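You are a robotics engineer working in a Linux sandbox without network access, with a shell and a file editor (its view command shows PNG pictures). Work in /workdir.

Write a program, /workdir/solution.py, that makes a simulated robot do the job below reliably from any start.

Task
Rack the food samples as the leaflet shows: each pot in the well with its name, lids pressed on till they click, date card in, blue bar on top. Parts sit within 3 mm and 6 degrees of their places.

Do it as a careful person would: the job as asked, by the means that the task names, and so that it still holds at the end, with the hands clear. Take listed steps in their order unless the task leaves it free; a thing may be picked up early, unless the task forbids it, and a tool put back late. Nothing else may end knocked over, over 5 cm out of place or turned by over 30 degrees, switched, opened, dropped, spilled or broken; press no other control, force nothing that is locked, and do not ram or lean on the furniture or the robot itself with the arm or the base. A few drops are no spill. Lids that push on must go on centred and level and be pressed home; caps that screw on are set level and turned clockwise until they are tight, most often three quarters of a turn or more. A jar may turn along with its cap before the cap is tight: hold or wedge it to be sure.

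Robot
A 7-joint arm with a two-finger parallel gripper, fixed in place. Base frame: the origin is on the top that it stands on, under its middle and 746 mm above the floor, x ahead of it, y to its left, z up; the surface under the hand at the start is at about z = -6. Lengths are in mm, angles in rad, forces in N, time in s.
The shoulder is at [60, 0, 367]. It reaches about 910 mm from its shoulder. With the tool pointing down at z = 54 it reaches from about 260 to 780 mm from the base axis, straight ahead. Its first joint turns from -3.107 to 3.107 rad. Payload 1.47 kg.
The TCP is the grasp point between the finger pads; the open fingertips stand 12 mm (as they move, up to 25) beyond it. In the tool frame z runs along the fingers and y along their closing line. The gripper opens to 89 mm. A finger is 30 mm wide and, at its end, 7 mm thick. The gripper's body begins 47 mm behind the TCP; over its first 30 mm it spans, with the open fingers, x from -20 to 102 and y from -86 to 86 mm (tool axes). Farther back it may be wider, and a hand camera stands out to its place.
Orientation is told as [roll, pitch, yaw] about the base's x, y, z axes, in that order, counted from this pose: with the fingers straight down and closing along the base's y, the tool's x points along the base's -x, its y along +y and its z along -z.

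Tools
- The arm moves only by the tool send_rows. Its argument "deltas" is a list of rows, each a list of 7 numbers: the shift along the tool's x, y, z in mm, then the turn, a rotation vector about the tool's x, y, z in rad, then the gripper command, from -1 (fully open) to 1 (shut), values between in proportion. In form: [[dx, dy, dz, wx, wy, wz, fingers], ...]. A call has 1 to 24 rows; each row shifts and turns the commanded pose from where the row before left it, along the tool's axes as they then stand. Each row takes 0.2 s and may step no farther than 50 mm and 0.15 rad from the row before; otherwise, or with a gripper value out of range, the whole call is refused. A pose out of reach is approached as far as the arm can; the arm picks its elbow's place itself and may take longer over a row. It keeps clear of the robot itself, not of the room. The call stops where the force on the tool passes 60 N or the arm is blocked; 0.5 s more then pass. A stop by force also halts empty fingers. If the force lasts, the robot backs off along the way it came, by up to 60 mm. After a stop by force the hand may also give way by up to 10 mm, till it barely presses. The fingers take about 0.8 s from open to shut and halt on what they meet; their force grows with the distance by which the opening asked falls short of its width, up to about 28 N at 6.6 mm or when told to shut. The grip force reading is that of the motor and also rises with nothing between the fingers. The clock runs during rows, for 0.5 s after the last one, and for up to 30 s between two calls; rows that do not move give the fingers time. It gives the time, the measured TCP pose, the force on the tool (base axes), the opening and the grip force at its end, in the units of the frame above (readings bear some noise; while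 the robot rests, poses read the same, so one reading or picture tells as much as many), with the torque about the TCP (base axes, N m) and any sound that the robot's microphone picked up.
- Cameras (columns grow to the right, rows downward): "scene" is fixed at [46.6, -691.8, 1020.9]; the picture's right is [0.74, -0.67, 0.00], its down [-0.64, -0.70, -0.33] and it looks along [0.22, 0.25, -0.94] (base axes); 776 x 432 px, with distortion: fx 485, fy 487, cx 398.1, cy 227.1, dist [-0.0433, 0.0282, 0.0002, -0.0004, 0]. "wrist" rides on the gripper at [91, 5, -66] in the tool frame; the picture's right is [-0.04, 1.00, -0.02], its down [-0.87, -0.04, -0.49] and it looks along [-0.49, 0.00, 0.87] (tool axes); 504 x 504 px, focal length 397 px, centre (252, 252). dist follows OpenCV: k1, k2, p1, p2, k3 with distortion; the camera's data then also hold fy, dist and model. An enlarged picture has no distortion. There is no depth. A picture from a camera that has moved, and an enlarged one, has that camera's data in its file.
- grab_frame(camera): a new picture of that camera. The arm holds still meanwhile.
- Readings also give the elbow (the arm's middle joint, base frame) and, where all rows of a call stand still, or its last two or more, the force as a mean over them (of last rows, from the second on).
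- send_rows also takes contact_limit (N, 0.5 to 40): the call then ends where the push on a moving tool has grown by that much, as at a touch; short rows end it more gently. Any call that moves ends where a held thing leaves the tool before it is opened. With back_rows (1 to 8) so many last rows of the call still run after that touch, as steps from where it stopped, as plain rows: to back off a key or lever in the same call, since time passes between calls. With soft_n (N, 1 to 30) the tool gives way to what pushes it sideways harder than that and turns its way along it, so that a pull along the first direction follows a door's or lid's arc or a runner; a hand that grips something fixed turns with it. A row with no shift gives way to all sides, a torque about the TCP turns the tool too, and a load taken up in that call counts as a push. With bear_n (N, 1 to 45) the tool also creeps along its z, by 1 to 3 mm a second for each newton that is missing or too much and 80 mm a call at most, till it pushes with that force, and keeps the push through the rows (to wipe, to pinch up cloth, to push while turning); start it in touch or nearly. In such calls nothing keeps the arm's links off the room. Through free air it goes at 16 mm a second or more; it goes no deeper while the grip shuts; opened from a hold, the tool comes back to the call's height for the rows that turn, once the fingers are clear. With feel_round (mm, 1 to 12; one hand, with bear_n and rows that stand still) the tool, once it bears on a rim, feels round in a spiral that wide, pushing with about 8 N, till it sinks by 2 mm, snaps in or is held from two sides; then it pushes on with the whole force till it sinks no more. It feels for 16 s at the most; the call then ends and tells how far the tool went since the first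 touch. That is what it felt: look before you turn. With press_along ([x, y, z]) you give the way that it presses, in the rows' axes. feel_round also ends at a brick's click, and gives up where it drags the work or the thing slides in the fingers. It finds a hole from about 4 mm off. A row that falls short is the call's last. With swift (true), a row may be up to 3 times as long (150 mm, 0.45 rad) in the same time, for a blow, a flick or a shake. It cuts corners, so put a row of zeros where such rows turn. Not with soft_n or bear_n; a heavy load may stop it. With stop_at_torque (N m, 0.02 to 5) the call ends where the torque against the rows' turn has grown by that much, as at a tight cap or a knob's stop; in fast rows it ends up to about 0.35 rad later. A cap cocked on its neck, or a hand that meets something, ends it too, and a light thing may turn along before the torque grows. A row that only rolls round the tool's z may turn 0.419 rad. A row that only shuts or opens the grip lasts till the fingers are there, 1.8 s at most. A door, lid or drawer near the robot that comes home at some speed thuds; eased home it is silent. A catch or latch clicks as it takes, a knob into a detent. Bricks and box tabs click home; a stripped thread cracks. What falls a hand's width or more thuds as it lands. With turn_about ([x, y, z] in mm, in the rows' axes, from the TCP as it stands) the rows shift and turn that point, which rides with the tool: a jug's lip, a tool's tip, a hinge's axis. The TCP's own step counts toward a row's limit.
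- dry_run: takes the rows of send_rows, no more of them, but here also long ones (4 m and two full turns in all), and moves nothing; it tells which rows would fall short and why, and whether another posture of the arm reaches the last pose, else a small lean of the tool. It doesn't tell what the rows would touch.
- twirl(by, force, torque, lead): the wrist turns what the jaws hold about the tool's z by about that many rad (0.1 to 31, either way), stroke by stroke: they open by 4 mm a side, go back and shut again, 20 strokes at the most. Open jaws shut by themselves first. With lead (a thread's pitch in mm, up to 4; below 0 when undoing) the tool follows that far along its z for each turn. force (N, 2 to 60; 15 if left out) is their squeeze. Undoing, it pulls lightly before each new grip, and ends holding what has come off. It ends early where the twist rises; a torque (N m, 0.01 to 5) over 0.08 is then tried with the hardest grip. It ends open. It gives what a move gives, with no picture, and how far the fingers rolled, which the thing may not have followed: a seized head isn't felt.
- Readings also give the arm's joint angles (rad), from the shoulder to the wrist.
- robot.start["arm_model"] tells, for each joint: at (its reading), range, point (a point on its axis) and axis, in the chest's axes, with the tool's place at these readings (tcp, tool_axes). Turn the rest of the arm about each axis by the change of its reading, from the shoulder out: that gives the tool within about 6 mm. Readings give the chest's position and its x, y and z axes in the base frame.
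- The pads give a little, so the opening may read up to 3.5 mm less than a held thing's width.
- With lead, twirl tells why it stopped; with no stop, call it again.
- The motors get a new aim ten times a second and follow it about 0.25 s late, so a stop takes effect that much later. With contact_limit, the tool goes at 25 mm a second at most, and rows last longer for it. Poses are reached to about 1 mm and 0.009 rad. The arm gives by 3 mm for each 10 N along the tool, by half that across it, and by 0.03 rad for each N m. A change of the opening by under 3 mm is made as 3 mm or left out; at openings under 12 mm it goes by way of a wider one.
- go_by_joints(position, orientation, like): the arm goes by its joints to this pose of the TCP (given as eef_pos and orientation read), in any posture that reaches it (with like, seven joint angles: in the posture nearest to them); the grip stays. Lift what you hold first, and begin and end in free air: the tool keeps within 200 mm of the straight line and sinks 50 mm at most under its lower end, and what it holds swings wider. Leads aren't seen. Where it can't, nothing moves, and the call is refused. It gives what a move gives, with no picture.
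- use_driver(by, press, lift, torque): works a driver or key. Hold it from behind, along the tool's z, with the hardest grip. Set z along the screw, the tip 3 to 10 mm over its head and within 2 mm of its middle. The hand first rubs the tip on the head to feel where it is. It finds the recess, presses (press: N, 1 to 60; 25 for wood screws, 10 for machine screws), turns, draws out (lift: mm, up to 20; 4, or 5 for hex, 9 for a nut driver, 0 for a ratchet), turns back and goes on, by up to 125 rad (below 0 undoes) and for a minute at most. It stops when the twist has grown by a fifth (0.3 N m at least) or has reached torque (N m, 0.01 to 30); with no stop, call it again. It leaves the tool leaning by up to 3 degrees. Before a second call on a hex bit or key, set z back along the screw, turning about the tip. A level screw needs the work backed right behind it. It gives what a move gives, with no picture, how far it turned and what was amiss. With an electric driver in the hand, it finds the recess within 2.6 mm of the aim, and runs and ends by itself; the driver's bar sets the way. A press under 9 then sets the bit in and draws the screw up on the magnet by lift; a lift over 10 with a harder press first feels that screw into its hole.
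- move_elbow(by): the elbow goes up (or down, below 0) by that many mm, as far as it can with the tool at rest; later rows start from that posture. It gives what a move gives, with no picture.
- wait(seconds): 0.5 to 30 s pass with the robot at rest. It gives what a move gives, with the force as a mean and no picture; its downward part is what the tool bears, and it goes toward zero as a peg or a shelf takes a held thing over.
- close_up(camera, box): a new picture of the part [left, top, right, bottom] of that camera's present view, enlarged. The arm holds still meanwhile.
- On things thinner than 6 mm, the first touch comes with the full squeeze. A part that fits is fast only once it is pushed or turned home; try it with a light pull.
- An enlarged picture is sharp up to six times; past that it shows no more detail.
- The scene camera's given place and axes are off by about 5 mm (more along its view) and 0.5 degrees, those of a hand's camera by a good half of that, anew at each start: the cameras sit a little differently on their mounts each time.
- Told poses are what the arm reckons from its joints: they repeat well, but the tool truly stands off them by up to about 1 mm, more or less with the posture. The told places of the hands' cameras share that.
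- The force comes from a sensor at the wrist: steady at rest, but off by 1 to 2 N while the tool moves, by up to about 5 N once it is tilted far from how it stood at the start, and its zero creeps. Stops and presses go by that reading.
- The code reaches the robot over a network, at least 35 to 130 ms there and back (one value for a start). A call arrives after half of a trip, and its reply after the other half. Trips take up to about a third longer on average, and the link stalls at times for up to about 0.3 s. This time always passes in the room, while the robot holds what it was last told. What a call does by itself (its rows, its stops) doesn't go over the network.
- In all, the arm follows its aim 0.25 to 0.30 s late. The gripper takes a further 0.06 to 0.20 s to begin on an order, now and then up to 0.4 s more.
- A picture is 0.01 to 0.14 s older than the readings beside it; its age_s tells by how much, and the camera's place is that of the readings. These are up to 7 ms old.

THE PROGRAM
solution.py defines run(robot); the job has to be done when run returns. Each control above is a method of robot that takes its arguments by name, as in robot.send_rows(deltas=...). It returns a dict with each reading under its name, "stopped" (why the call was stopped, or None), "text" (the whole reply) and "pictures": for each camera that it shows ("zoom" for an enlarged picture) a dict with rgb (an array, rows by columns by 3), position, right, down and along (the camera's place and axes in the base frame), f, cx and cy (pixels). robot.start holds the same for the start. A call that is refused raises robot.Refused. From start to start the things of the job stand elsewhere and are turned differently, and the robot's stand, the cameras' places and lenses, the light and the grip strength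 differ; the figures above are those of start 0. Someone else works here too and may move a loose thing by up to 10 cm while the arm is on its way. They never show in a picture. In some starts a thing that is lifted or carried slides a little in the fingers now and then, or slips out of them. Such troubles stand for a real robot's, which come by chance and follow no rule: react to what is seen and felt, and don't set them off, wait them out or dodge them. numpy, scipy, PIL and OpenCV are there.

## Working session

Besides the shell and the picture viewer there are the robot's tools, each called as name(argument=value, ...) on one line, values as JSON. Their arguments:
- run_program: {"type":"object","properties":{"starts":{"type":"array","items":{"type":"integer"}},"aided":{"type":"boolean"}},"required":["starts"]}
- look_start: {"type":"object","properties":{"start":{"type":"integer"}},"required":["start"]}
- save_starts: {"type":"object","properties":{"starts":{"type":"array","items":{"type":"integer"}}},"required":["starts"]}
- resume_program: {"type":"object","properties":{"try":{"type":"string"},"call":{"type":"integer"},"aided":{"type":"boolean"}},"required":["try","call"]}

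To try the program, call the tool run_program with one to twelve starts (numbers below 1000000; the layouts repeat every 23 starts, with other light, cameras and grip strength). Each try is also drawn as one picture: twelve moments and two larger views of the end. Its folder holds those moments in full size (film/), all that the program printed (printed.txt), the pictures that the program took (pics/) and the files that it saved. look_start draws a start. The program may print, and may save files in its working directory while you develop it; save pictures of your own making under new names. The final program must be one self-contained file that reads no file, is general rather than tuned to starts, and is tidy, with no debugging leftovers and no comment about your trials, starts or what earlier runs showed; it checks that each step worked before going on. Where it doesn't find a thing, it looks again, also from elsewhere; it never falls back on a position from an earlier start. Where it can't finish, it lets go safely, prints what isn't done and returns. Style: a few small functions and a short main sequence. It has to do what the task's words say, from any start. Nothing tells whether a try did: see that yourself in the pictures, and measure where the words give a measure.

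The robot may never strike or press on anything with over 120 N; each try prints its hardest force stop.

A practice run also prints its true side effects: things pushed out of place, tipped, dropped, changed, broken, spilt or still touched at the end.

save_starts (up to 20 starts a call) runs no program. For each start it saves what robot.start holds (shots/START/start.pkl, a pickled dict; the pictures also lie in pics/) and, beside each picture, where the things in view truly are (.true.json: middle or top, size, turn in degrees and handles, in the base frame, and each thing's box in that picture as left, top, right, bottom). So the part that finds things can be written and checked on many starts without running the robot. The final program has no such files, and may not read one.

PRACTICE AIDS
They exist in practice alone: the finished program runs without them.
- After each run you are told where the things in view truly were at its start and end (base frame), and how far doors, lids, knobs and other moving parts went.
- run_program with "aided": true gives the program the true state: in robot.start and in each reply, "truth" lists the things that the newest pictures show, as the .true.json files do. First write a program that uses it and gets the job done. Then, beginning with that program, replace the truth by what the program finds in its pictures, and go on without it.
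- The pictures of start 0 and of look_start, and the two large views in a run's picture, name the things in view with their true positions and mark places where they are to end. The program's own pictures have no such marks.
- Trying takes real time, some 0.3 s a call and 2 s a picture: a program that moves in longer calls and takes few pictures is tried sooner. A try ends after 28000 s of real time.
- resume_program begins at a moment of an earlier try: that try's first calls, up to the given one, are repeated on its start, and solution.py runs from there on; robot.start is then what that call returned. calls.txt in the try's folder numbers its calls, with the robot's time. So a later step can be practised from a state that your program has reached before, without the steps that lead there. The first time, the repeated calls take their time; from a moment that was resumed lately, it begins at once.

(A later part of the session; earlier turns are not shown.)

```bash
cd /workdir/dev && cat src/a_motion.py src/b_camera.py src/c_things.py
```

```text
"""Racks the food samples: pots into their wells, lids clicked on, date card in, keeper bar on top.

Lengths are in mm. A pose of the hand is (x, y, z, heading, pitch): the hand camera stands out toward
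the heading, the fingers lean that way by the pitch, and their closing line is always level.
"""
from dataclasses import dataclass, field, replace
from itertools import combinations, product

import cv2
import numpy as np
from scipy import ndimage
from scipy.optimize import least_squares, linear_sum_assignment
from scipy.sparse.csgraph import dijkstra
from scipy.spatial import cKDTree
from scipy.spatial.transform import Rotation

# ---------------------------------------------------------------- the robot

SHOULDER = np.array([60.0, 0.0, 367.0])
WRIST_BACK, WRIST_ASIDE = 247.0, 76.0
WRIST_NEAR, WRIST_FAR = 165.0, 644.0
FULL_OPEN = 88.9
MAX_SPIN = 2.7
QUARTER = np.pi / 2
UP = np.array([0.0, 0.0, 1.0])


class Trouble(Exception):
    """A step did not work."""


def wrap(angle):
    return (angle + np.pi) % (2 * np.pi) - np.pi


def nearest_turn(yaw, near):
    """The yaw or its opposite, whichever is nearer to another."""
    return near + wrap(2 * (yaw - near)) / 2


def way(angle):
    return np.stack([np.cos(angle), np.sin(angle), 0 * angle], -1)


def turn(yaw, pitch=0.0, roll=0.0):
    angles = np.stack(np.broadcast_arrays(roll, pitch, yaw), -1)
    return Rotation.from_euler("xyz", angles.reshape(-1, 3)).as_matrix().reshape(*angles.shape, 3)


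def axes(pose):
    """The tool's axes (columns) at one pose or at many."""
    return turn(pose[..., 3], -pose[..., 4], np.pi)


def bearing(point):
    """Distance and direction from the arm's first joint."""
    x, y = point[..., 0] - SHOULDER[0], point[..., 1]
    return np.hypot(x, y), np.arctan2(y, x)


def spin(pose):
    """How far the last joint stands from the middle of its range."""
    return wrap(pose[..., 3] - bearing(pose)[1])


def wrist(pose):
    return pose[..., :3] - WRIST_BACK * axes(pose)[..., 2]


def stretch(pose):
    """The distance from the shoulder to the end of the forearm."""
    along, arm = axes(pose)[..., 2], wrist(pose) - SHOULDER
    ahead = np.sum(arm * along, -1)
    aside = np.linalg.norm(arm - ahead[..., None] * along, axis=-1)
    return np.hypot(ahead, aside - WRIST_ASIDE)


def shifted(pose, step):
    return pose + step @ np.eye(3, 5)


def raised_to(pose, height):
    return shifted(pose, (height - pose[2]) * UP)


def backed(pose, distance):
    return shifted(pose, -distance * axes(pose)[..., 2])


def sweep(start, end, count=20):
    """Poses from start to end round the base, the last joint keeping off its stop."""
    ends = [np.r_[bearing(p), p[2], spin(p), p[4]] for p in (start, end)]
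    reach, angle, z, twist, pitch = np.linspace(*ends, count).T
    return np.c_[SHOULDER[0] + reach * np.cos(angle), reach * np.sin(angle), z, angle + twist, pitch]


class Arm:
    """Turns poses into rows and keeps the last readings."""

    def __init__(self, robot):
        self.robot = robot
        self.width = FULL_OPEN
        self.sounds = ""
        self.note(robot.start, resync=True)

    def note(self, reply, resync=False):
        self.reply = reply
        self.sounds += str(reply.get("heard", ""))
        self.at = np.array(reply["eef_pos"], float)
        self.axes = turn(*reply["orientation"][::-1]) @ np.diag([-1.0, 1.0, -1.0])
        if resync:
            self.aim, self.aim_axes = self.at, self.axes
        elif reply["stopped"]:
            self.aim = self.at
            self.trust_axes(0.0 if "measured" in reply["stopped"] else 0.015)
        return reply["stopped"]

    @property
    def pose(self):
        yaw, pitch, _ = Rotation.from_matrix(self.axes).as_euler("ZYX")
        return np.r_[self.at, yaw, -pitch]

    @property
    def holds(self):
        return self.reply["opening"] > self.width + (1.5 if self.width else 0.2)

    @property
    def is_twisted(self):
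        """Whether the elbow has drifted aside or the wrist has turned over."""
        joints = np.abs(self.reply["joint angles"])
        return joints[2] > 0.9 or joints[4] > 1.2

    def short_of(self, pose):
        return np.linalg.norm(self.at - pose[:3])

    def row(self, step=(0, 0, 0), twist=(0, 0, 0)):
        return [float(v) for v in (*step, *twist, 1 - 2 * self.width / FULL_OPEN)]

    def rows_to(self, poses, pace):
        """The rows through these poses, and the aim after each."""
        rows, aims, at, now = [], [], self.aim, self.aim_axes
        for pose in np.atleast_2d(poses):
            step, twist = pose[:3] - at, Rotation.from_matrix(now.T @ axes(pose)).as_rotvec()
            count = 1 + int(max(np.linalg.norm(step) / pace, np.linalg.norm(twist) / 0.145))
            for _ in range(count):
                rows.append(self.row(now.T @ step / count, twist / count))
                at, now = at + step / count, now @ Rotation.from_rotvec(twist / count).as_matrix()
                aims.append((at, now))
        return rows, aims

    def send(self, poses, pace=40.0, **options):
        """Moves through the poses; gives the reason of a stop, if there was one."""
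        rows, aims = self.rows_to(poses, pace)
        for first in range(0, len(rows), 24):
            self.aim, self.aim_axes = aims[first:first + 24][-1]
            if self.note(self.robot.send_rows(deltas=rows[first:first + 24], **options)) or self.short_of(self.aim) > 20:
                break
        return self.reply["stopped"]

    def move(self, poses, pace=40.0):
        """A move through free air, which has to arrive."""
        goal = np.atleast_2d(poses)[-1]
        if not self.send(poses, pace) and 3 < self.short_of(goal) < 30:
            self.rest()
            self.send(goal, pace)
        if self.reply["stopped"] or self.short_of(goal) > 6:
            raise Trouble(f"the hand did not arrive ({self.note(self.reply, resync=True) or 'out of reach'})")

    def touch(self, pose, force=3.0, pace=4.0):
        """Goes gently toward the pose and tells whether it met something."""
        return bool(self.send(pose, pace, contact_limit=force))

    def stay(self, count=1, **options):
        return self.note(self.robot.send_rows(deltas=[self.row()] * count, **options))

    def rest(self):
        """Lets the arm settle in free air, where it shows how true the reckoned aim is."""
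        self.stay()
        self.aim = self.aim + (self.at - self.aim) * np.where(np.abs(self.at - self.aim) > 1.2, 1.0, 0.3)
        self.trust_axes(0.012)

    def trust_axes(self, limit):
        if np.abs(self.axes - self.aim_axes).max() > limit:
            self.aim_axes = self.axes

    def feel_round(self):
        """Bears down lightly and feels round for a seat."""
        self.stay(3, bear_n=6, feel_round=4, press_along=(-UP @ self.axes).tolist())
        self.note(self.reply, resync=True)

    def grip(self, width):
        """Sets the fingers and gives the opening that they came to."""
        self.width = min(width, FULL_OPEN)
        self.stay()
        return self.reply["opening"]

    def unwind(self, pose):
        """Goes to a pose in free air in the plain posture, elbow up, or else as near to it as it can."""
        like = [float(bearing(pose)[1]), 0.0, 0.0, 1.8, 0.0, 1.0, float(-spin(pose))]
        angles = Rotation.from_matrix(axes(pose) @ np.diag([-1.0, 1.0, -1.0])).as_euler("xyz")
        try:
            reply = self.robot.go_by_joints(position=pose[:3].tolist(), orientation=angles.tolist(), like=like)
        except self.robot.Refused:
            self.send(sweep(self.pose, pose)[1:])
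            return self.note(self.reply, resync=True)
        self.aim, self.aim_axes = pose[:3], axes(pose)
        self.note(reply)


# ---------------------------------------------------------------- pictures

PLAN_STEP = 2.0


def fingertip(opening):
    """How far the fingertips stand beyond the TCP; they swing on links of 55 mm."""
    return np.sqrt(55.0 ** 2 - (opening / 2 - 9) ** 2) - 30


def ramp(value, low, high):
    return np.clip((value - low) / (high - low), 0, 1)


class View:
    """A picture of the hand camera. mount corrects its told place (mm) and axes (mrad)."""

    def __init__(self, picture, tool_axes, opening, mount, white):
        self.picture, self.tool_axes = picture, tool_axes
        self.rgb = np.float32(picture["rgb"] / white)
        self.remount(mount)
        self.clear = self.beside_fingers(opening)

    def remount(self, mount):
        told = np.stack([self.picture[key] for key in ("right", "down", "along")], 1)
        self.eye = self.picture["position"] + self.tool_axes @ mount[:3]
        self.axes = told @ Rotation.from_rotvec(mount[3:] / 1000).as_matrix()

    def beside_fingers(self, opening):
        mask = np.ones(self.rgb.shape[:2], np.uint8)
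        for side in (-1, 1):
            corners = [(x, side * (opening / 2 + y), fingertip(opening) - back) for x in (-18, 18)
                       for y, back in ((-2, -3), (10, -3), (-2, 55), (40, 55))]
            pixels = self.project(self.picture["tcp"] + corners @ self.tool_axes.T)
            cv2.fillConvexPoly(mask, cv2.convexHull(pixels.astype(np.int32)), 0)
        return mask

    def project(self, points):
        local = (points - self.eye) @ self.axes
        middle = np.array([self.picture["cx"], self.picture["cy"]]) - 0.5
        return middle + self.picture["f"] * local[..., :2] / np.maximum(local[..., 2:], 1.0)

    def magnification(self, point):
        return self.picture["f"] / np.linalg.norm(point - self.eye)

    def ground(self, height):
        """The point of the level plane at this height that each pixel looks at."""
        rows, columns = np.indices(self.clear.shape) + 0.5
        rays = np.dstack([columns - self.picture["cx"], rows - self.picture["cy"], 0 * rows + self.picture["f"]]) @ self.axes.T
        return self.eye + rays * (height - self.eye[2]) / np.minimum(rays[..., 2:], -1)

    def sample(self, image, points):
        """The values of a map over the picture where it shows these points."""
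        return ndimage.map_coordinates(np.float32(image), np.moveaxis(self.project(points), -1, 0)[::-1], order=1)

    def read(self, pixels):
        """The colours at a table of pixels, and which of them are in plain sight."""
        pixels = np.clip(pixels, -9, 9999).astype(np.float32)
        return (cv2.remap(self.rgb, pixels, None, cv2.INTER_LINEAR, borderMode=cv2.BORDER_REPLICATE),
                cv2.remap(self.clear, pixels, None, cv2.INTER_NEAREST) > 0)

    def colours(self, points):
        rgb, seen = self.read(self.project(points).reshape(-1, points.shape[-2], 2))
        return rgb.reshape(points.shape), seen.reshape(points.shape[:-1])

    def plan(self, height):
        """The picture laid onto the level plane at this height: points, colours, what is in sight."""
        far = (height - self.eye[2]) / min(self.axes[2, 2], -0.3)
        line = np.arange(-0.7 * far - 40, 0.7 * far + 40, PLAN_STEP)
        x, y, _ = self.eye + far * self.axes[:, 2]
        points = np.stack(np.meshgrid(x + line, y + line, height), -1)[:, :, 0]
        return (points, *self.colours(points))

    def edges(self, outline, reach, contrast):
        """Looks across an outline for the picture's edges: their pixels, normals and which were found."""
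        points, along, outward = outline
        pixels = self.project(points)
        normal = (self.project(points + along) - pixels)[:, ::-1] * [1, -1]
        normal /= np.linalg.norm(normal, axis=1, keepdims=True) + 1e-9
        normal[np.sum((self.project(points + outward) - pixels) * normal, 1) < 0] *= -1
        scale = self.picture["f"] / np.median(np.linalg.norm(points - self.eye, axis=1))
        steps = np.arange(-1, 1.001, 0.25 / max(reach * scale, 2)) * max(reach * scale, 2)
        line = pixels[:, None] + steps[:, None] * normal[:, None]
        aside = normal[:, None, ::-1] * [1, -1]
        inner, outer = (np.mean([self.read(line + side * normal[:, None] + k * aside)[0] for k in (-1, 0, 1)], 0)
                        for side in (-1, 1))
        strength = ndimage.gaussian_filter1d(contrast(inner, outer), 2, axis=1, mode="nearest")
        best = np.argmax(strength * (1 - 0.3 * (steps / steps[0]) ** 2), 1)
        rows = np.arange(len(best))
        seen = self.read(line)[1].all(1)
        found = seen & (strength[rows, best] > 1) & (best > 0) & (best < len(steps) - 1)
        return line[rows, best], normal, found, seen


def tones(rgb):
    """Hue in degrees, saturation and brightness."""
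    hsv = cv2.cvtColor(np.float32(rgb).reshape(-1, 1, 3), cv2.COLOR_RGB2HSV).reshape(np.shape(rgb))
    return np.moveaxis(hsv, -1, 0)


def tint(hue, saturation):
    """A colour as a point of the colour wheel."""
    return saturation * np.exp(1j * np.radians(hue))


def any_step(inner, outer):
    return np.linalg.norm(np.log((outer + 15) / (inner + 15)), axis=-1) / 0.06


def dark_inside(inner, outer):
    return np.log((outer.mean(-1) + 60) / (inner.mean(-1) + 60)) / 0.04


def light_inside(inner, outer):
    return dark_inside(outer, inner)


def pale_inside(inner, outer):
    return (tones(outer + 10)[1] - tones(inner + 10)[1]) / 0.05


def tinted(*weights):
    """A contrast for things whose red, green and blue stand out from the ground with these weights."""
    return lambda inner, outer: np.log((inner + 25) / (outer + 25)) @ weights


def circle(middle, radius, angles=np.linspace(0, 2 * np.pi, 36, endpoint=False)):
    """A level circle as an outline: points, directions along it and directions outward."""
    return np.stack([middle + radius * way(angles), way(angles + np.pi / 2), way(angles)])


def stroke(start, end, outward, count=10):
    start, end = np.array(start, float), np.array(end, float)
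    points = start + np.linspace(0.08, 0.92, count)[:, None] * (end - start)
    return np.stack(np.broadcast_arrays(points, (end - start) / np.linalg.norm(end - start), outward))


def oblong(middle, a, b, counts=(12, 3)):
    """The outline of a rectangle with the half sides a and b (vectors)."""
    middle, a, b = np.array(middle, float), np.array(a, float), np.array(b, float)
    return np.hstack([stroke(middle + v - u, middle + v + u, v / np.linalg.norm(v), n)
                      for u, w, n in ((a, b, counts[0]), (b, a, counts[1])) for v in (w, -w)])


def fit(views, model, guess, leeway, reaches):
    """Moves a model's numbers till its outlines lie on the pictures' edges.

    model(numbers, view) gives (outline, contrast) pairs; reaches are the search widths of the rounds.
    Gives the numbers and the share of the visible outline that matches.
    """
    guess = numbers = np.array(guess, float)
    for reach in reaches:
        marks = [[view.edges(outline, reach, contrast) for outline, contrast in model(numbers, view)] for view in views]

        def misses(values):
            return np.concatenate([[]] + [np.sum((view.project(outline[0]) - pixels) * normal, 1)[found]
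                                          for view, parts in zip(views, marks)
                                          for (outline, _), (pixels, normal, found, _) in zip(model(values, view), parts)])

        def costs(values):
            miss, width = misses(values), max(0.6, reach / 3)
            return np.r_[np.sign(miss) * np.sqrt(np.log1p((miss / width) ** 2)), (values - guess) / leeway]

        numbers = least_squares(costs, numbers, x_scale=leeway, max_nfev=15, ftol=1e-4).x
    visible = sum(part[3].sum() for parts in marks for part in parts)
    return numbers, np.sum(np.abs(misses(numbers)) < 1.5) / max(visible, 20)



# ---------------------------------------------------------------- the things
# Shapes are given for a rack whose wells are 58 mm apart; all parts share the rack's scale.
# A thing's own frame has its origin under its middle; x runs along the rack and the card, and across the bar.

FOODS = ("stew", "rice", "peas", "beetroot", "custard")
ROUND = ("pot", "lid")
WELL_PITCH, WELL_RADIUS, BLOCK_TOP = 58.0, 20.7, 34.0
SLOT = np.array([0.0, 45.0, 36.0])
WELLS = np.array([[WELL_PITCH * i, 0.0, BLOCK_TOP] for i in range(-2, 3)])
STRIPS = WELLS + [0.0, -38.5, -26.5]
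LEAFLET_LEAN = 0.505

# Boxes with rounded corners: x, y, half length, half width, corner radius, bottom, top.
HOLDER = (0, 45, 36.4, 9, 0, 5.8, 36)
SOLIDS = {
    "pot": [(0, 0, 0, 0, 21, 0, 56)],
    "lid": [(0, 0, 0, 0, 24.4, 0, 13.5)],
    "card": [(0, 0, 28, 1.5, 0, 0, 110)],
    "stand": [(0, 0, 40, 22, 0, 0, 24)],
    "bar": [(0, 0, 16, 170, 0, 0, 9), (0, 0, 0, 0, 12, 0, 31)],
    "rack": [(0, -2, 172, 60, 0, 0, 6), (0, 0, 147, 30, 0, 0, 34), HOLDER,
             (-158, 0, 0, 0, 7, 0, 89), (158, 0, 0, 0, 7, 0, 89)],
    "leaflet": [(0, 0, 210, 4, 0, 0, 297)],
    "wall": [(0, 710, 2000, 500, 0, -500, 2000)],
    "robot": [(-3, 48, 138, 173, 0, 68, 100), (0, 0, 0, 0, 105, -20, 100), (60, 0, 0, 0, 70, 100, 430),
              (-110, 180, 0, 0, 40, 100, 1200)],
}
# How a thing is held: its width, the height of the grip on it, and how far the fingertips reach below that.
GRIPS = {"pot": (42.0, 49.5, 19.0), "lid": (48.7, 8.0, 5.5), "card": (3.0, 94.0, 18.0), "bar": (24.0, 21.0, 8.5)}
# How far it may slide down between the fingers and still be held.
HANGS = {"pot": 25.0, "lid": 11.0, "card": 32.0, "bar": 18.0}


@dataclass(eq=False)
class Thing:
    name: str
    foot: np.ndarray
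    yaw: float = 0.0
    scale: float = 1.0
    pitch: float = 0.0
    roll: float = 0.0
    fallen: bool = False
    contents: list = field(default_factory=list)

    @property
    def kind(self):
        return "pot" if self.name in FOODS else self.name

    @property
    def has_sides(self):
        return self.kind not in ROUND or self.pitch != 0

    @property
    def axes(self):
        return turn(self.yaw, self.pitch, self.roll)

    @property
    def middle(self):
        return self.at(SOLIDS[self.kind][0][6] / 2 * UP)

    def at(self, points):
        return self.foot + self.scale * np.asarray(points) @ self.axes.T

    def local(self, points):
        return (points - self.foot) @ self.axes / self.scale

    def outline(self, *parts):
        outline = np.hstack(parts)
        return np.stack([self.at(outline[0]), *(outline[1:] @ self.axes.T)])

    def nudged(self, change):
        """A copy that is moved along its own x, y, z and turned by yaw, pitch and roll."""
        yaw, pitch, roll = np.add([self.yaw, self.pitch, self.roll], change[3:])
        return Thing(self.name, self.foot + turn(self.yaw) @ change[:3], yaw, self.scale, pitch, roll)

    def contents_at(self, place):
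        """Where its contents are if it stands at that place."""
        return [replace(part, foot=place.at(self.local(part.foot)), yaw=part.yaw + place.yaw - self.yaw)
                for part in self.contents]

    def settle(self, place):
        for part, moved in zip(self.contents + [self], self.contents_at(place) + [place]):
            part.foot, part.yaw, part.pitch = moved.foot, moved.yaw, moved.pitch * (abs(moved.pitch) > 0.2)

    def distance(self, points):
        """How far the points are from the thing; below zero inside it."""
        boxes, local = np.array(SOLIDS[self.kind]), self.local(points)[..., None, :]
        off = np.abs(local[..., :2] - boxes[:, :2]) - boxes[:, 2:4]
        beside = beyond(off[..., 0], off[..., 1]) - boxes[:, 4]
        over = np.maximum(boxes[:, 5] - local[..., 2], local[..., 2] - boxes[:, 6])
        return self.scale * beyond(beside, over).min(-1)


def card_in(stand, rack):
    """The card in its stand, turned as little as can be from the rack."""
    return Thing("card", stand.at([0, 0, 3.85]), nearest_turn(stand.yaw, rack.yaw), stand.scale)


def beyond(a, b):
    return np.hypot(np.maximum(a, 0), np.maximum(b, 0)) + np.minimum(np.maximum(a, b), 0)


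def box_outline(eye, box):
    """The silhouette of a box as seen from the eye."""
    x, y, length, width, _, bottom, top = box
    middle, half = np.array([x, y, (top + bottom) / 2]), np.array([length, width, (top - bottom) / 2])
    faces = np.vstack([np.eye(3), -np.eye(3)])
    shown = faces @ (eye - middle) > np.abs(faces) @ half
    strokes = []
    for front, back in product(faces[shown], faces[~shown]):
        edge, along = middle + (front + back) * half, np.cross(front, back) * half
        if along.any():
            strokes.append(stroke(edge - along, edge + along, front + back, 3 + int(np.abs(along).max() / 4)))
    return np.hstack(strokes)


def drum_outline(eye, heights, radii):
    """The silhouette of a round thing: its flanks, and the far side of an end that is in sight or else its near side."""
    facing, half = np.arctan2(eye[1], eye[0]), np.arccos(min(radii[0] / np.hypot(*eye[:2]), 1))
    spread = np.linspace(-0.95, 0.95, 20)
    near, far = facing + half * spread[1:-1], facing + np.pi + (np.pi - half) * spread
    parts = [circle(heights[0] * UP, radii[0], far if eye[2] < heights[0] else near),
             circle(heights[-1] * UP, radii[-1], far if eye[2] > heights[-1] else near)]
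    for side in way(facing + np.array([-half, half])):
        low, high = (radii[i] * side + heights[i] * UP for i in (0, 1))
        parts.append(stroke(low, high, side, int(heights[1] / 4)))
    return np.hstack(parts if half > 0.3 else parts[1:2])


BLOCK_EDGES = oblong([0, 0, BLOCK_TOP], [146.8, 0, 0], [0, 30, 0], (40, 12))
PLATE_EDGES = oblong([0, -1.5, 5.8], [172, 0, 0], [0, 59.6, 0], (30, 14))
STRIP_EDGES = np.hstack([oblong(strip, [26.5, 0, 0], [0, 3.3, 0], (3, 3)) for strip in STRIPS])
SLOT_EDGES = oblong(SLOT, [29, 0, 0], [0, 2.3, 0], (12, 3))
WELL_EDGES = np.hstack([circle(well, WELL_RADIUS) for well in WELLS])
LEAFLET_EDGES = oblong([0, 0, 150], [210, 0, 0], [0, 0, 148], (12, 10))
BAR_EDGES = oblong([0, 0, 9], [0, 170, 0], [15.8, 0, 0], (18, 8))
FOOD_EDGE = circle(40.3 * UP, 18.3)
RED, BLUE = tinted(10, -10, 0), tinted(-10, 0, 10)


def outlines(thing, view):
    """The edges that a thing shows in a view, in its own frame, each with its kind of contrast."""
    eye = thing.local(view.eye)
    if thing.kind == "rack":
        return [(WELL_EDGES, dark_inside), (SLOT_EDGES, dark_inside), (BLOCK_EDGES, any_step),
                (box_outline(eye, HOLDER), BLUE), (STRIP_EDGES, dark_inside), (PLATE_EDGES, any_step)]
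    if thing.kind == "pot":
        food = FOOD_EDGE[:, FOOD_EDGE[2] @ eye * np.sign(eye[2] - 40) < 10]
        return [(drum_outline(eye, (1, 42, 55.8), (19.6, 19.6, 20.3)), any_step), (food, any_step)]
    if thing.kind == "lid":
        return [(drum_outline(eye, (0, 13.2), (24.2, 23.8)), RED)]
    if thing.kind == "leaflet":
        return [(LEAFLET_EDGES, any_step)]
    if thing.kind == "bar":
        return [(BAR_EDGES, BLUE), (drum_outline(eye, (9, 29), (11.8, 11.8)), any_step)]
    box = box_outline(eye, SOLIDS[thing.kind][0])
    if thing.kind == "stand":
        card = box_outline(eye, (0, 0, 28, 1.5, 0, 24, 114))
        return [(box[:, in_sight(thing.at(box[0]), view, [card_in(thing, thing)])], any_step), (card, pale_inside)]
    return [(box, light_inside)]


def in_sight(points, view, others):
    """Which points no other thing hides from the camera."""
    rays = points + np.geomspace(0.025, 0.7, 30)[:, None, None] * (view.eye - points)
    return np.all([np.ones(len(points))] + [other.distance(rays).min(0) > 1 for other in others], 0)


def refine(thing, views, leeway, reaches=(6, 4, 2, 1.2), hiding=()):
    """Fits a thing to the pictures, within a leeway for its x, y, z, yaw, pitch and roll."""
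    shapes = {view: [(shape[:, seen], contrast) for shape, contrast in outlines(thing, view)
                     if (seen := in_sight(thing.at(shape[0]), view, hiding)).any()] for view in views}
    free = np.eye(6)[np.nonzero(leeway)]

    def model(values, view):
        moved = thing.nudged(values @ free)
        return [(moved.outline(shape), contrast) for shape, contrast in shapes[view]]

    values, match = fit(views, model, np.zeros(len(free)), free @ leeway, reaches)
    return thing.nudged(values @ free), match


def best_fit(thing, views, leeway, reaches, hiding):
    """Fits a thing that rests on its foot. The card may lean either way, and it misleads the first guess at its stand."""
    leans = (-0.055, 0.0, 0.055) if thing.kind in ("card", "stand") else (0.0,)
    offsets = (-16, -8, 0, 8, 16) if thing.kind == "stand" else (0,)
    return max((refine(thing.nudged([0, offset + 12 * lean, 0, 0, 0, lean]), views, (*leeway, 0, leans[-1] / 2), reaches, hiding)
                for offset, lean in product(offsets, leans)), key=lambda pair: pair[1])


def held_lid(lid, view):
    """Fits a lid between the fingers, against which its flanks show well."""
    view.clear[:] = 1
    return refine(lid, [view], (2, 0.7, 4, 0, 0, 0), (4, 2, 1))[0]


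def held_card(card, view):
    """Fits the card between the fingers. It is seen edge on, and the two corners of that edge tell how far it has slid."""
    card = refine(card, [view], (0, 1, 0, 0, 0, 0.02), (3, 2, 1))[0]
    slides = np.mgrid[-7:7:0.2, 0:1, -34:3:0.2].reshape(3, -1).T
    score = -(slides[:, 0] / (1.2 - 0.04 * slides[:, 2])) ** 2
    for height, outward, swing in ((0, -1.5, 1.0), (110, 0.4, 0.5)):
        corner = slides * [swing, 0, 1] + np.array([[[27.8, y, height]] for y in (-0.6, 0, 0.6)])
        score += light_inside(*(view.colours(card.at(corner + side * outward * UP))[0].mean(0) for side in (-1, 1)))
    return refine(replace(card, foot=card.at(slides[np.argmax(score)])), [view], (0, 1, 0, 0, 0, 0.02), (2, 1))[0]


def calibrate(views, rack):
    """Fits the rack and the camera's mount together to views from several sides."""
    def model(values, view):
        view.remount(values[5:])
        moved = Thing("rack", values[:3], *values[3:5])
        return [(moved.outline(shape), contrast) for shape, contrast in outlines(moved, view)]

    leeway, values = [20, 20, 20, 0.1, 0.1, 3, 3, 3, 5, 5, 5], [*rack.foot, rack.yaw, rack.scale]
    values, _ = fit(views, lambda *case: model(*case)[:1], values + [0] * 6, leeway, (14, 10, 6))
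    values, match = fit(views, lambda *case: model(*case)[:3], [*values[:5]] + [0] * 6, leeway, (6, 4, 3, 1.5, 1.5))
    return Thing("rack", values[:3], *values[3:5]), values[5:], match
```

```bash
cd /workdir/dev && cat src/d_find.py src/d_lost.py
```

```text
# ---------------------------------------------------------------- finding things

# What a thing shows from above: the outline of its top, and the turns to try it in.
TOPS = {
    "pot": (FOOD_EDGE, [0.0]),
    "lid": (circle(13.2 * UP, 24.3), [0.0]),
    "stand": (oblong([0, 0, 24], [40, 0, 0], [0, 22, 0], (20, 12)), np.arange(0, np.pi, 0.13)),
    "bar": (oblong([0, 0, 9], [0, 170, 0], [16, 0, 0], (30, 12)), np.arange(0, np.pi, 0.05)),
    "rack": (PLATE_EDGES, np.arange(0, np.pi, 0.025)),
}
CARD_FACE = oblong([0, 0, 72], [22, 0, 0], [0, 0, 20], (6, 6))[0]
# The look of that top and its spread: hue, saturation, mottling, and brightness and redness against the table.
LOOKS = {
    "stew": ((24, 0.82, 0.45, -0.35, 0.15), (5, 0.12, 0.10, 0.25, 0.05)),
    "rice": ((43, 0.20, 0.12, 0.10, -0.07), (10, 0.07, 0.05, 0.25, 0.10)),
    "peas": ((95, 0.82, 0.35, -0.50, -0.15), (10, 0.18, 0.15, 0.35, 0.05)),
    "beetroot": ((-25, 0.78, 0.45, -0.55, 0.15), (12, 0.20, 0.25, 0.30, 0.05)),
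    "custard": ((48, 0.90, 0.04, 0.38, 0.05), (5, 0.12, 0.05, 0.20, 0.15)),
    "lid": ((4, 0.90, 0.02, 0.33, 0.15), (8, 0.15, 0.06, 0.35, 0.05)),
    "stand": ((34, 0.72, 0.10, 0.00, 0.10), (9, 0.15, 0.40, 0.35, 0.15)),
    "bar": ((215, 0.88, 0.05, 0.25, -0.15), (8, 0.15, 0.20, 0.50, 0.05)),
    "rack": ((0, 0.05, 0.30, 0.00, -0.10), (999, 0.15, 0.50, 0.80, 0.15)),
}
# What the score of a sighting and the match of the whole outline have to add up to.
SURE = 1.15


def mean_over(image, seen, kernel):
    """The mean of the visible part under a kernel, and the share that is visible."""
    kernel, seen = np.float32(kernel) / np.sum(kernel), np.float32(seen)
    share = cv2.filter2D(seen, -1, kernel, borderType=cv2.BORDER_CONSTANT)
    total = cv2.filter2D(np.float32(image) * seen, -1, kernel, borderType=cv2.BORDER_CONSTANT)
    return total / np.maximum(share, 1e-3), share


def ring(inner, outer):
    line = np.arange(-(outer // PLAN_STEP), outer // PLAN_STEP + 1) * PLAN_STEP
    radius = np.hypot(*np.meshgrid(line, line))
    return (radius >= inner) & (radius <= outer)


def peaks(score, least):
    """Places of the local maxima, best first."""
    places = np.argwhere((score > least) & (score == ndimage.maximum_filter(score, 15)))
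    return sorted(map(tuple, places), key=lambda place: -score[place])[:80]


def spot_rack(view):
    """Looks for five dark wells in a row, with the blue card holder behind them."""
    points, rgb, seen = view.plan(BLOCK_TOP - 6)
    light = np.log(rgb.min(-1) + 20)
    inside, share = mean_over(light, seen, ring(0, 15))
    hollow = (mean_over(light, seen, ring(23, 28))[0] - inside) * (share > 0.9)
    best, rack = 0.25, None
    for first, last in combinations(peaks(hollow, 0.25), 2):
        span = points[last] - points[first]
        scale = np.linalg.norm(span) / (4 * WELL_PITCH)
        row = hollow[tuple(np.linspace(first, last, 9).round().astype(int).T)]
        score = min(row[::2].min(), row[::2].min() - row[1::2].max())
        if not 0.8 < scale < 1.2 or score < best:
            continue
        for yaw in np.arctan2(span[1], span[0]) + np.array([0, np.pi]):
            guess = Thing("rack", points[first] + span / 2 - BLOCK_TOP * scale * UP, yaw, scale)
            red, _, blue = view.colours(guess.at(SLOT_EDGES[0]))[0].mean(0)
            if blue > 1.5 * red:
                best, rack = score, guess
    return rack


def spot_leaflet(views, rack):
    """Tries the white sheet in all places behind the rack."""
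    grid = np.mgrid[-300:301:15, 60:380:10, -0.5:0.51:0.06].reshape(3, -1).T
    feet, axes_ = rack.at(grid * [1, 1, 0]), turn(rack.yaw + grid[:, 2], 0.0, -LEAFLET_LEAN)
    inner, outer = (feet[:, None] + rack.scale * (LEAFLET_EDGES[0] + off * LEAFLET_EDGES[2]) @ axes_.swapaxes(1, 2)
                    for off in (-11, 11))
    score = np.zeros(len(grid))
    for view in views:
        (paper, seen), (ground, seen_too) = view.colours(inner), view.colours(outer)
        score += np.sum((ramp(tones(ground)[1], 0.1, 0.25) - ramp(tones(paper)[1], 0.1, 0.25)) * (seen & seen_too), 1)
    best = np.argmax(score)
    leaflet = Thing("leaflet", feet[best], rack.yaw + grid[best, 2], rack.scale, roll=-LEAFLET_LEAN)
    return refine(leaflet, views, (10, 10, 0, 0.05, 0, 0.02), (12, 8, 4))[0]


def slopes(rgb):
    """The edges of a picture, as complex numbers at twice the angle of their normals."""
    light = np.log(rgb + 15)
    return np.sum((cv2.Sobel(light, -1, 1, 0) + 1j * cv2.Sobel(light, -1, 0, 1)) ** 2, -1)


def outline_scores(rgb, seen, outline, yaws):
    """How well a level outline fits the edges of a plan at each place, and in which turn."""
    slope = slopes(rgb)
    slope *= ndimage.binary_erosion(seen) / (np.abs(slope) + 0.15)
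    half = int(np.linalg.norm(outline[0, :, :2], axis=1).max() / PLAN_STEP) + 1
    slope = np.pad(np.dstack([slope.real, slope.imag]).astype(np.float32), [(half, half), (half, half), (0, 0)])
    scores = []
    for yaw in yaws:
        points, _, outward = outline @ turn(yaw).T
        columns, rows = np.round(points[:, :2].T / PLAN_STEP).astype(int) + half
        kernel = np.zeros((2 * half + 1, 2 * half + 1, 2), np.float32)
        np.add.at(kernel, (rows, columns), way(2 * np.arctan2(outward[:, 1], outward[:, 0]))[:, :2] / len(rows))
        scores.append(cv2.matchTemplate(slope, kernel, cv2.TM_CCORR))
    return np.max(scores, 0), np.take(yaws, np.argmax(scores, 0))


def unlikeness(view, thing):
    """How far the colours at a thing's place are from those that it should have."""
    points, _, outward = TOPS[thing.kind][0]
    inside = view.colours(thing.at(np.vstack([points - depth * outward for depth in (4, 7, 11)])))[0] + 1
    table = np.median(view.colours(thing.at(points + 14 * outward))[0], 0) + 1
    colour = inside.mean(0) if thing.kind == "pot" else np.median(inside, 0)
    hue, saturation, value = tones(colour)
    usual, spread = np.array(LOOKS[thing.name])
    redness = np.clip(np.log(colour[0] / colour[1] * table[1] / table[0]), -0.15, 0.15)
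    off = [hue, saturation, inside.mean(1).std() / inside.mean(), np.log(value / table.max()), redness] - usual
    off[0] = (off[0] + 180) % 360 - 180
    paper = tones(np.median(view.colours(thing.at(CARD_FACE))[0], 0))[1] if thing.kind == "stand" else 0.0
    return np.sum((off / spread) ** 2) + (max(paper - 0.18, 0) / 0.05) ** 2


def sightings(view, rack, kind, others):
    """Things of this kind that seem to stand on the table, in plain sight and on no known thing, each with its score."""
    outline, yaws = TOPS[kind]
    height = rack.scale * outline[0, 0, 2]
    points, rgb, seen = view.plan(rack.foot[2] + height)
    scores, turns = outline_scores(rgb, seen, outline * rack.scale, yaws)
    for place, name in product(peaks(scores, 0.36), FOODS if kind == "pot" else [kind]):
        thing = Thing(name, points[place] - height * UP, nearest_turn(turns[place], rack.yaw), rack.scale)
        score, top = scores[place] - 0.03 * unlikeness(view, thing), thing.at(outline[0])
        if (score > 0.28 and view.colours(top)[1].mean() > (0.7 if kind in ("bar", "rack") else 0.5)
                and all(other.distance(np.linspace(top.mean(0), view.eye, 80)).min() > 4 for other in others)):
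            yield score, thing


def best_first(pair):
    return -pair[0]


def spot(views, rack, kind, others, expected=()):
    """The things of a kind in these views, surest first.

    others are known things, which may hide them; expected are more guesses to try, each with its score.
    """
    pairs = [*expected, *(pair for view in views for pair in sightings(view, rack, kind, others))]
    guesses, found, things = [], [], []
    for score, guess in sorted(pairs, key=best_first):
        if all(other.name != guess.name or np.linalg.norm(other.at(SLOT) - guess.at(SLOT)) > 8 for other in guesses):
            hiding = others + (rack.contents_at(guess) + [guess]) * (kind == "rack")
            thing, match = best_fit(guess, views, (8, 8, 0, 0.15 * guess.has_sides), (10, 6, 3, 1.5), hiding)
            thing.score = (round(float(score), 2), round(float(match), 2))  # DEV
            guesses.append(guess)
            found.append((score + match, thing))
    for score, thing in sorted(found, key=best_first):
        if score > SURE and all(other.distance(thing.foot) > 10 for other in things):
            things.append(thing)
    return things


def is_hollow(view, lid):
    """Whether a lid shows its shaded inner wall, and so lies upside down."""
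    inner, rim = (view.colours(lid.at(circle(13.2 * UP, radius)[0]))[0].sum(1) for radius in (18.5, 22.8))
    L("  -> hollow", _f(np.percentile(inner / rim, [10, 25, 50]), 2))  # DEV
    return np.percentile(inner / rim, 25) < 0.66


def white_of(view, rack):
    """The colour cast, from the rack's white block."""
    between = (WELLS[:-1] + WELLS[1:]) / 2 + np.array([[[0, y, 0]] for y in (-22, -15, 15, 22)])
    white = np.median(view.colours(rack.at(between))[0], (0, 1))
    return white / white.mean()


def read_strips(views, rack, white):
    """The food that each well is for, by the colour strip at its name."""
    view = min(views, key=lambda view: max(rack.local(view.eye)[1], -30) - 99 * view.colours(rack.at(STRIPS))[1].sum())
    points = STRIPS[:, None] + np.linspace(-20, 20, 9)[:, None] * [1, 0, 0]
    hue, saturation, _ = tones(np.median(view.colours(rack.at(points))[0], 1) / white)
    usual = np.array([LOOKS[food][0] for food in FOODS])
    apart = tint(hue, saturation)[:, None] - tint(*usual.T[:2])
    return [FOODS[i] for i in linear_sum_assignment(np.abs(apart) ** 2)[1]]


# ---------------------------------------------------------------- finding a pot or lid that has fallen

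# The ways in which it may have come to rest: yaw and pitch.
LEANS = [(yaw, pitch) for pitch in np.linspace(0, QUARTER, 7)
         for yaw in np.linspace(0, 2 * np.pi, 1 + int(31 * np.sin(pitch)), endpoint=False)]
# The hue and saturation that it shows from the side, and the heights and radii of the part that does.
SIDES = {"stew": (24, 0.32), "rice": (80, 0.06), "peas": (103, 0.41), "beetroot": (-18, 0.32), "custard": (50, 0.58),
         "lid": (4, 0.8)}
COLOURED = {"pot": ((1, 24), (19.6, 19.6)), "lid": ((0, 13.2), (24, 24))}
WE, WK, WF, WO, WKO, BLUR, FLOOR = 1.0, 0.2, 0.15, 0.5, 0.2, 1.1, 0.03


def clues(view, earlier, thing, table):
    """Maps of what is new in a picture since the nearest earlier view: edges (two maps), the thing's colour, any colour."""
    before, size = min(earlier, key=lambda other: np.linalg.norm(other.eye - view.eye)), view.magnification(thing.foot)
    old, known = before.colours(view.ground(table))
    now, old = (cv2.GaussianBlur(rgb, (0, 0), 1.6 * size) for rgb in (view.rgb, old))
    changed = view.clear * np.maximum(ramp(any_step(now, old * np.median((now + 1) / (old + 1), (0, 1))), 1.5, 3.5), ~known)
    around = cv2.medianBlur(cv2.convertScaleAbs(now), min(int(140 * size), 250) | 1).astype(float)
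    shades = np.linspace(tint(*SIDES[thing.name]), tint(*LOOKS[thing.name][0][:2]), 6)
    alike = ramp(np.abs(tint(*tones(now)[:2])[..., None] - shades).min(-1), 0.2, 0.05)
    slope = slopes(view.rgb) + 1e-6
    slope *= ramp(np.abs(slope) / (cv2.GaussianBlur(np.abs(slope), (0, 0), 4 * size) + FLOOR), 0.4, 1.4) / np.abs(slope)
    maps = np.dstack([slope.real, slope.imag, alike, ramp(any_step(now, around), 1.5, 3.5)]) * changed[..., None]
    return cv2.GaussianBlur(np.float32(maps), (0, 0), BLUR * size)


def stencil(view, thing):
    """The clues that a thing would leave round the pixel of its middle."""
    points, along, _ = thing.outline(*(shape for shape, _ in outlines(thing, view)))
    rim, ahead, patch = (view.project(part) - view.project(thing.middle) for part in (
        points, points + along, thing.at(drum_outline(thing.local(view.eye), *COLOURED[thing.kind])[0])))
    marks = [(rim, WE * way(-2 * np.arctan2(*(ahead - rim).T)) @ np.eye(3, 4))]
    for pixels, weights, outside in ((patch, [0, 0, WK, 0], -WKO), (rim, [0, 0, 0, WF], -WO)):
        marks += [(pixels + grown * (pixels - pixels.mean(0)), share * np.array(weights))
                  for grown, share in ((-0.7, 0.2), (-0.4, 0.3), (-0.15, 0.5), (0.25, outside))]
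    half = int(np.abs(rim).max() * 1.6)
    kernel = np.zeros((2 * half + 1, 2 * half + 1, 4), np.float32)
    for pixels, weights in marks:
        np.add.at(kernel, tuple(np.round(pixels + half).astype(int).T[::-1]), weights / len(pixels))
    return kernel


def likeliest_pose(maps, thing, near, table, others):
    """Tries a thing in all leans and at all free places near a point. Gives the best score and the thing so placed."""
    radius, _, height = thing.scale * np.array(SOLIDS[thing.kind][0][4:])
    views = [view for view in maps if view.colours(near[None])[1] and in_sight(near[None] + 15 * UP, view, others)]
    middles = [*near[:2], table] + np.mgrid[-40:41:2, -40:41:2, 5:88:3].reshape(3, -1).T
    middles = middles[np.all([other.distance(middles) > (10 if other.kind == thing.kind else 3) for other in others], 0)]
    if not views or not len(middles):
        return 0.0, thing
    pixels = {view: view.project(middles).round().astype(int) for view in views}
    guesses = []
    for yaw, pitch in LEANS:
        guess = Thing(thing.name, near - height / 2 * turn(yaw, pitch)[:, 2], yaw, thing.scale, pitch)
        lowest = middles[:, 2] - table - radius * np.sin(pitch) - height / 2 * np.cos(pitch)
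        scores = -0.03 * ramp(lowest, 2, 10) - 0.03 * np.sin(2 * pitch) - (lowest < -5)
        for view in views:
            kernel, corner = stencil(view, guess), pixels[view].min(0)
            part = cv2.warpAffine(maps[view], np.c_[np.eye(2), len(kernel) // 2 - corner], np.ptp(pixels[view], 0) + len(kernel))
            scores += cv2.matchTemplate(part, kernel, cv2.TM_CCORR).T[tuple((pixels[view] - corner).T)] / (len(views) + 0.5)
        guesses.append((scores.max(), replace(guess, foot=guess.foot + middles[np.argmax(scores)] - near)))
    fits = [(score, *refine(guess, views, (3, 3, 3, 0.15, 0.15, 0), (3, 2, 1.5), others))
            for score, guess in sorted(guesses, key=best_first)[:4]]
    return min(((score + 0.3 * match, found) for score, found, match in fits), key=best_first)


def spot_fallen(maps, thing, table, others):
    """Where the clues seem to show a thing, surest first: its outline is tried round the new patches of its colour."""
    points = np.moveaxis(np.mgrid[-600:601:5.0, -600:601:5.0, 8:90:12.0], 0, -1) + [*thing.foot[:2], table]
    total, count = np.sum([[view.sample(image, points) for image in (cv2.blur(clue[..., 2], (17, 17)), view.clear)]
                           for view, clue in maps.items()], 0)
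    shares = total / (count + 0.5)
    patches = [points[place][np.argmax(shares[place])] for place in peaks(shares.max(2), 0.15)]
    patches = [patch for patch in patches if all(other.distance(patch) > 8 for other in others if other.kind == thing.kind)]
    return sorted((likeliest_pose(maps, thing, patch, table, others) for patch in patches[:6]), key=best_first)
```

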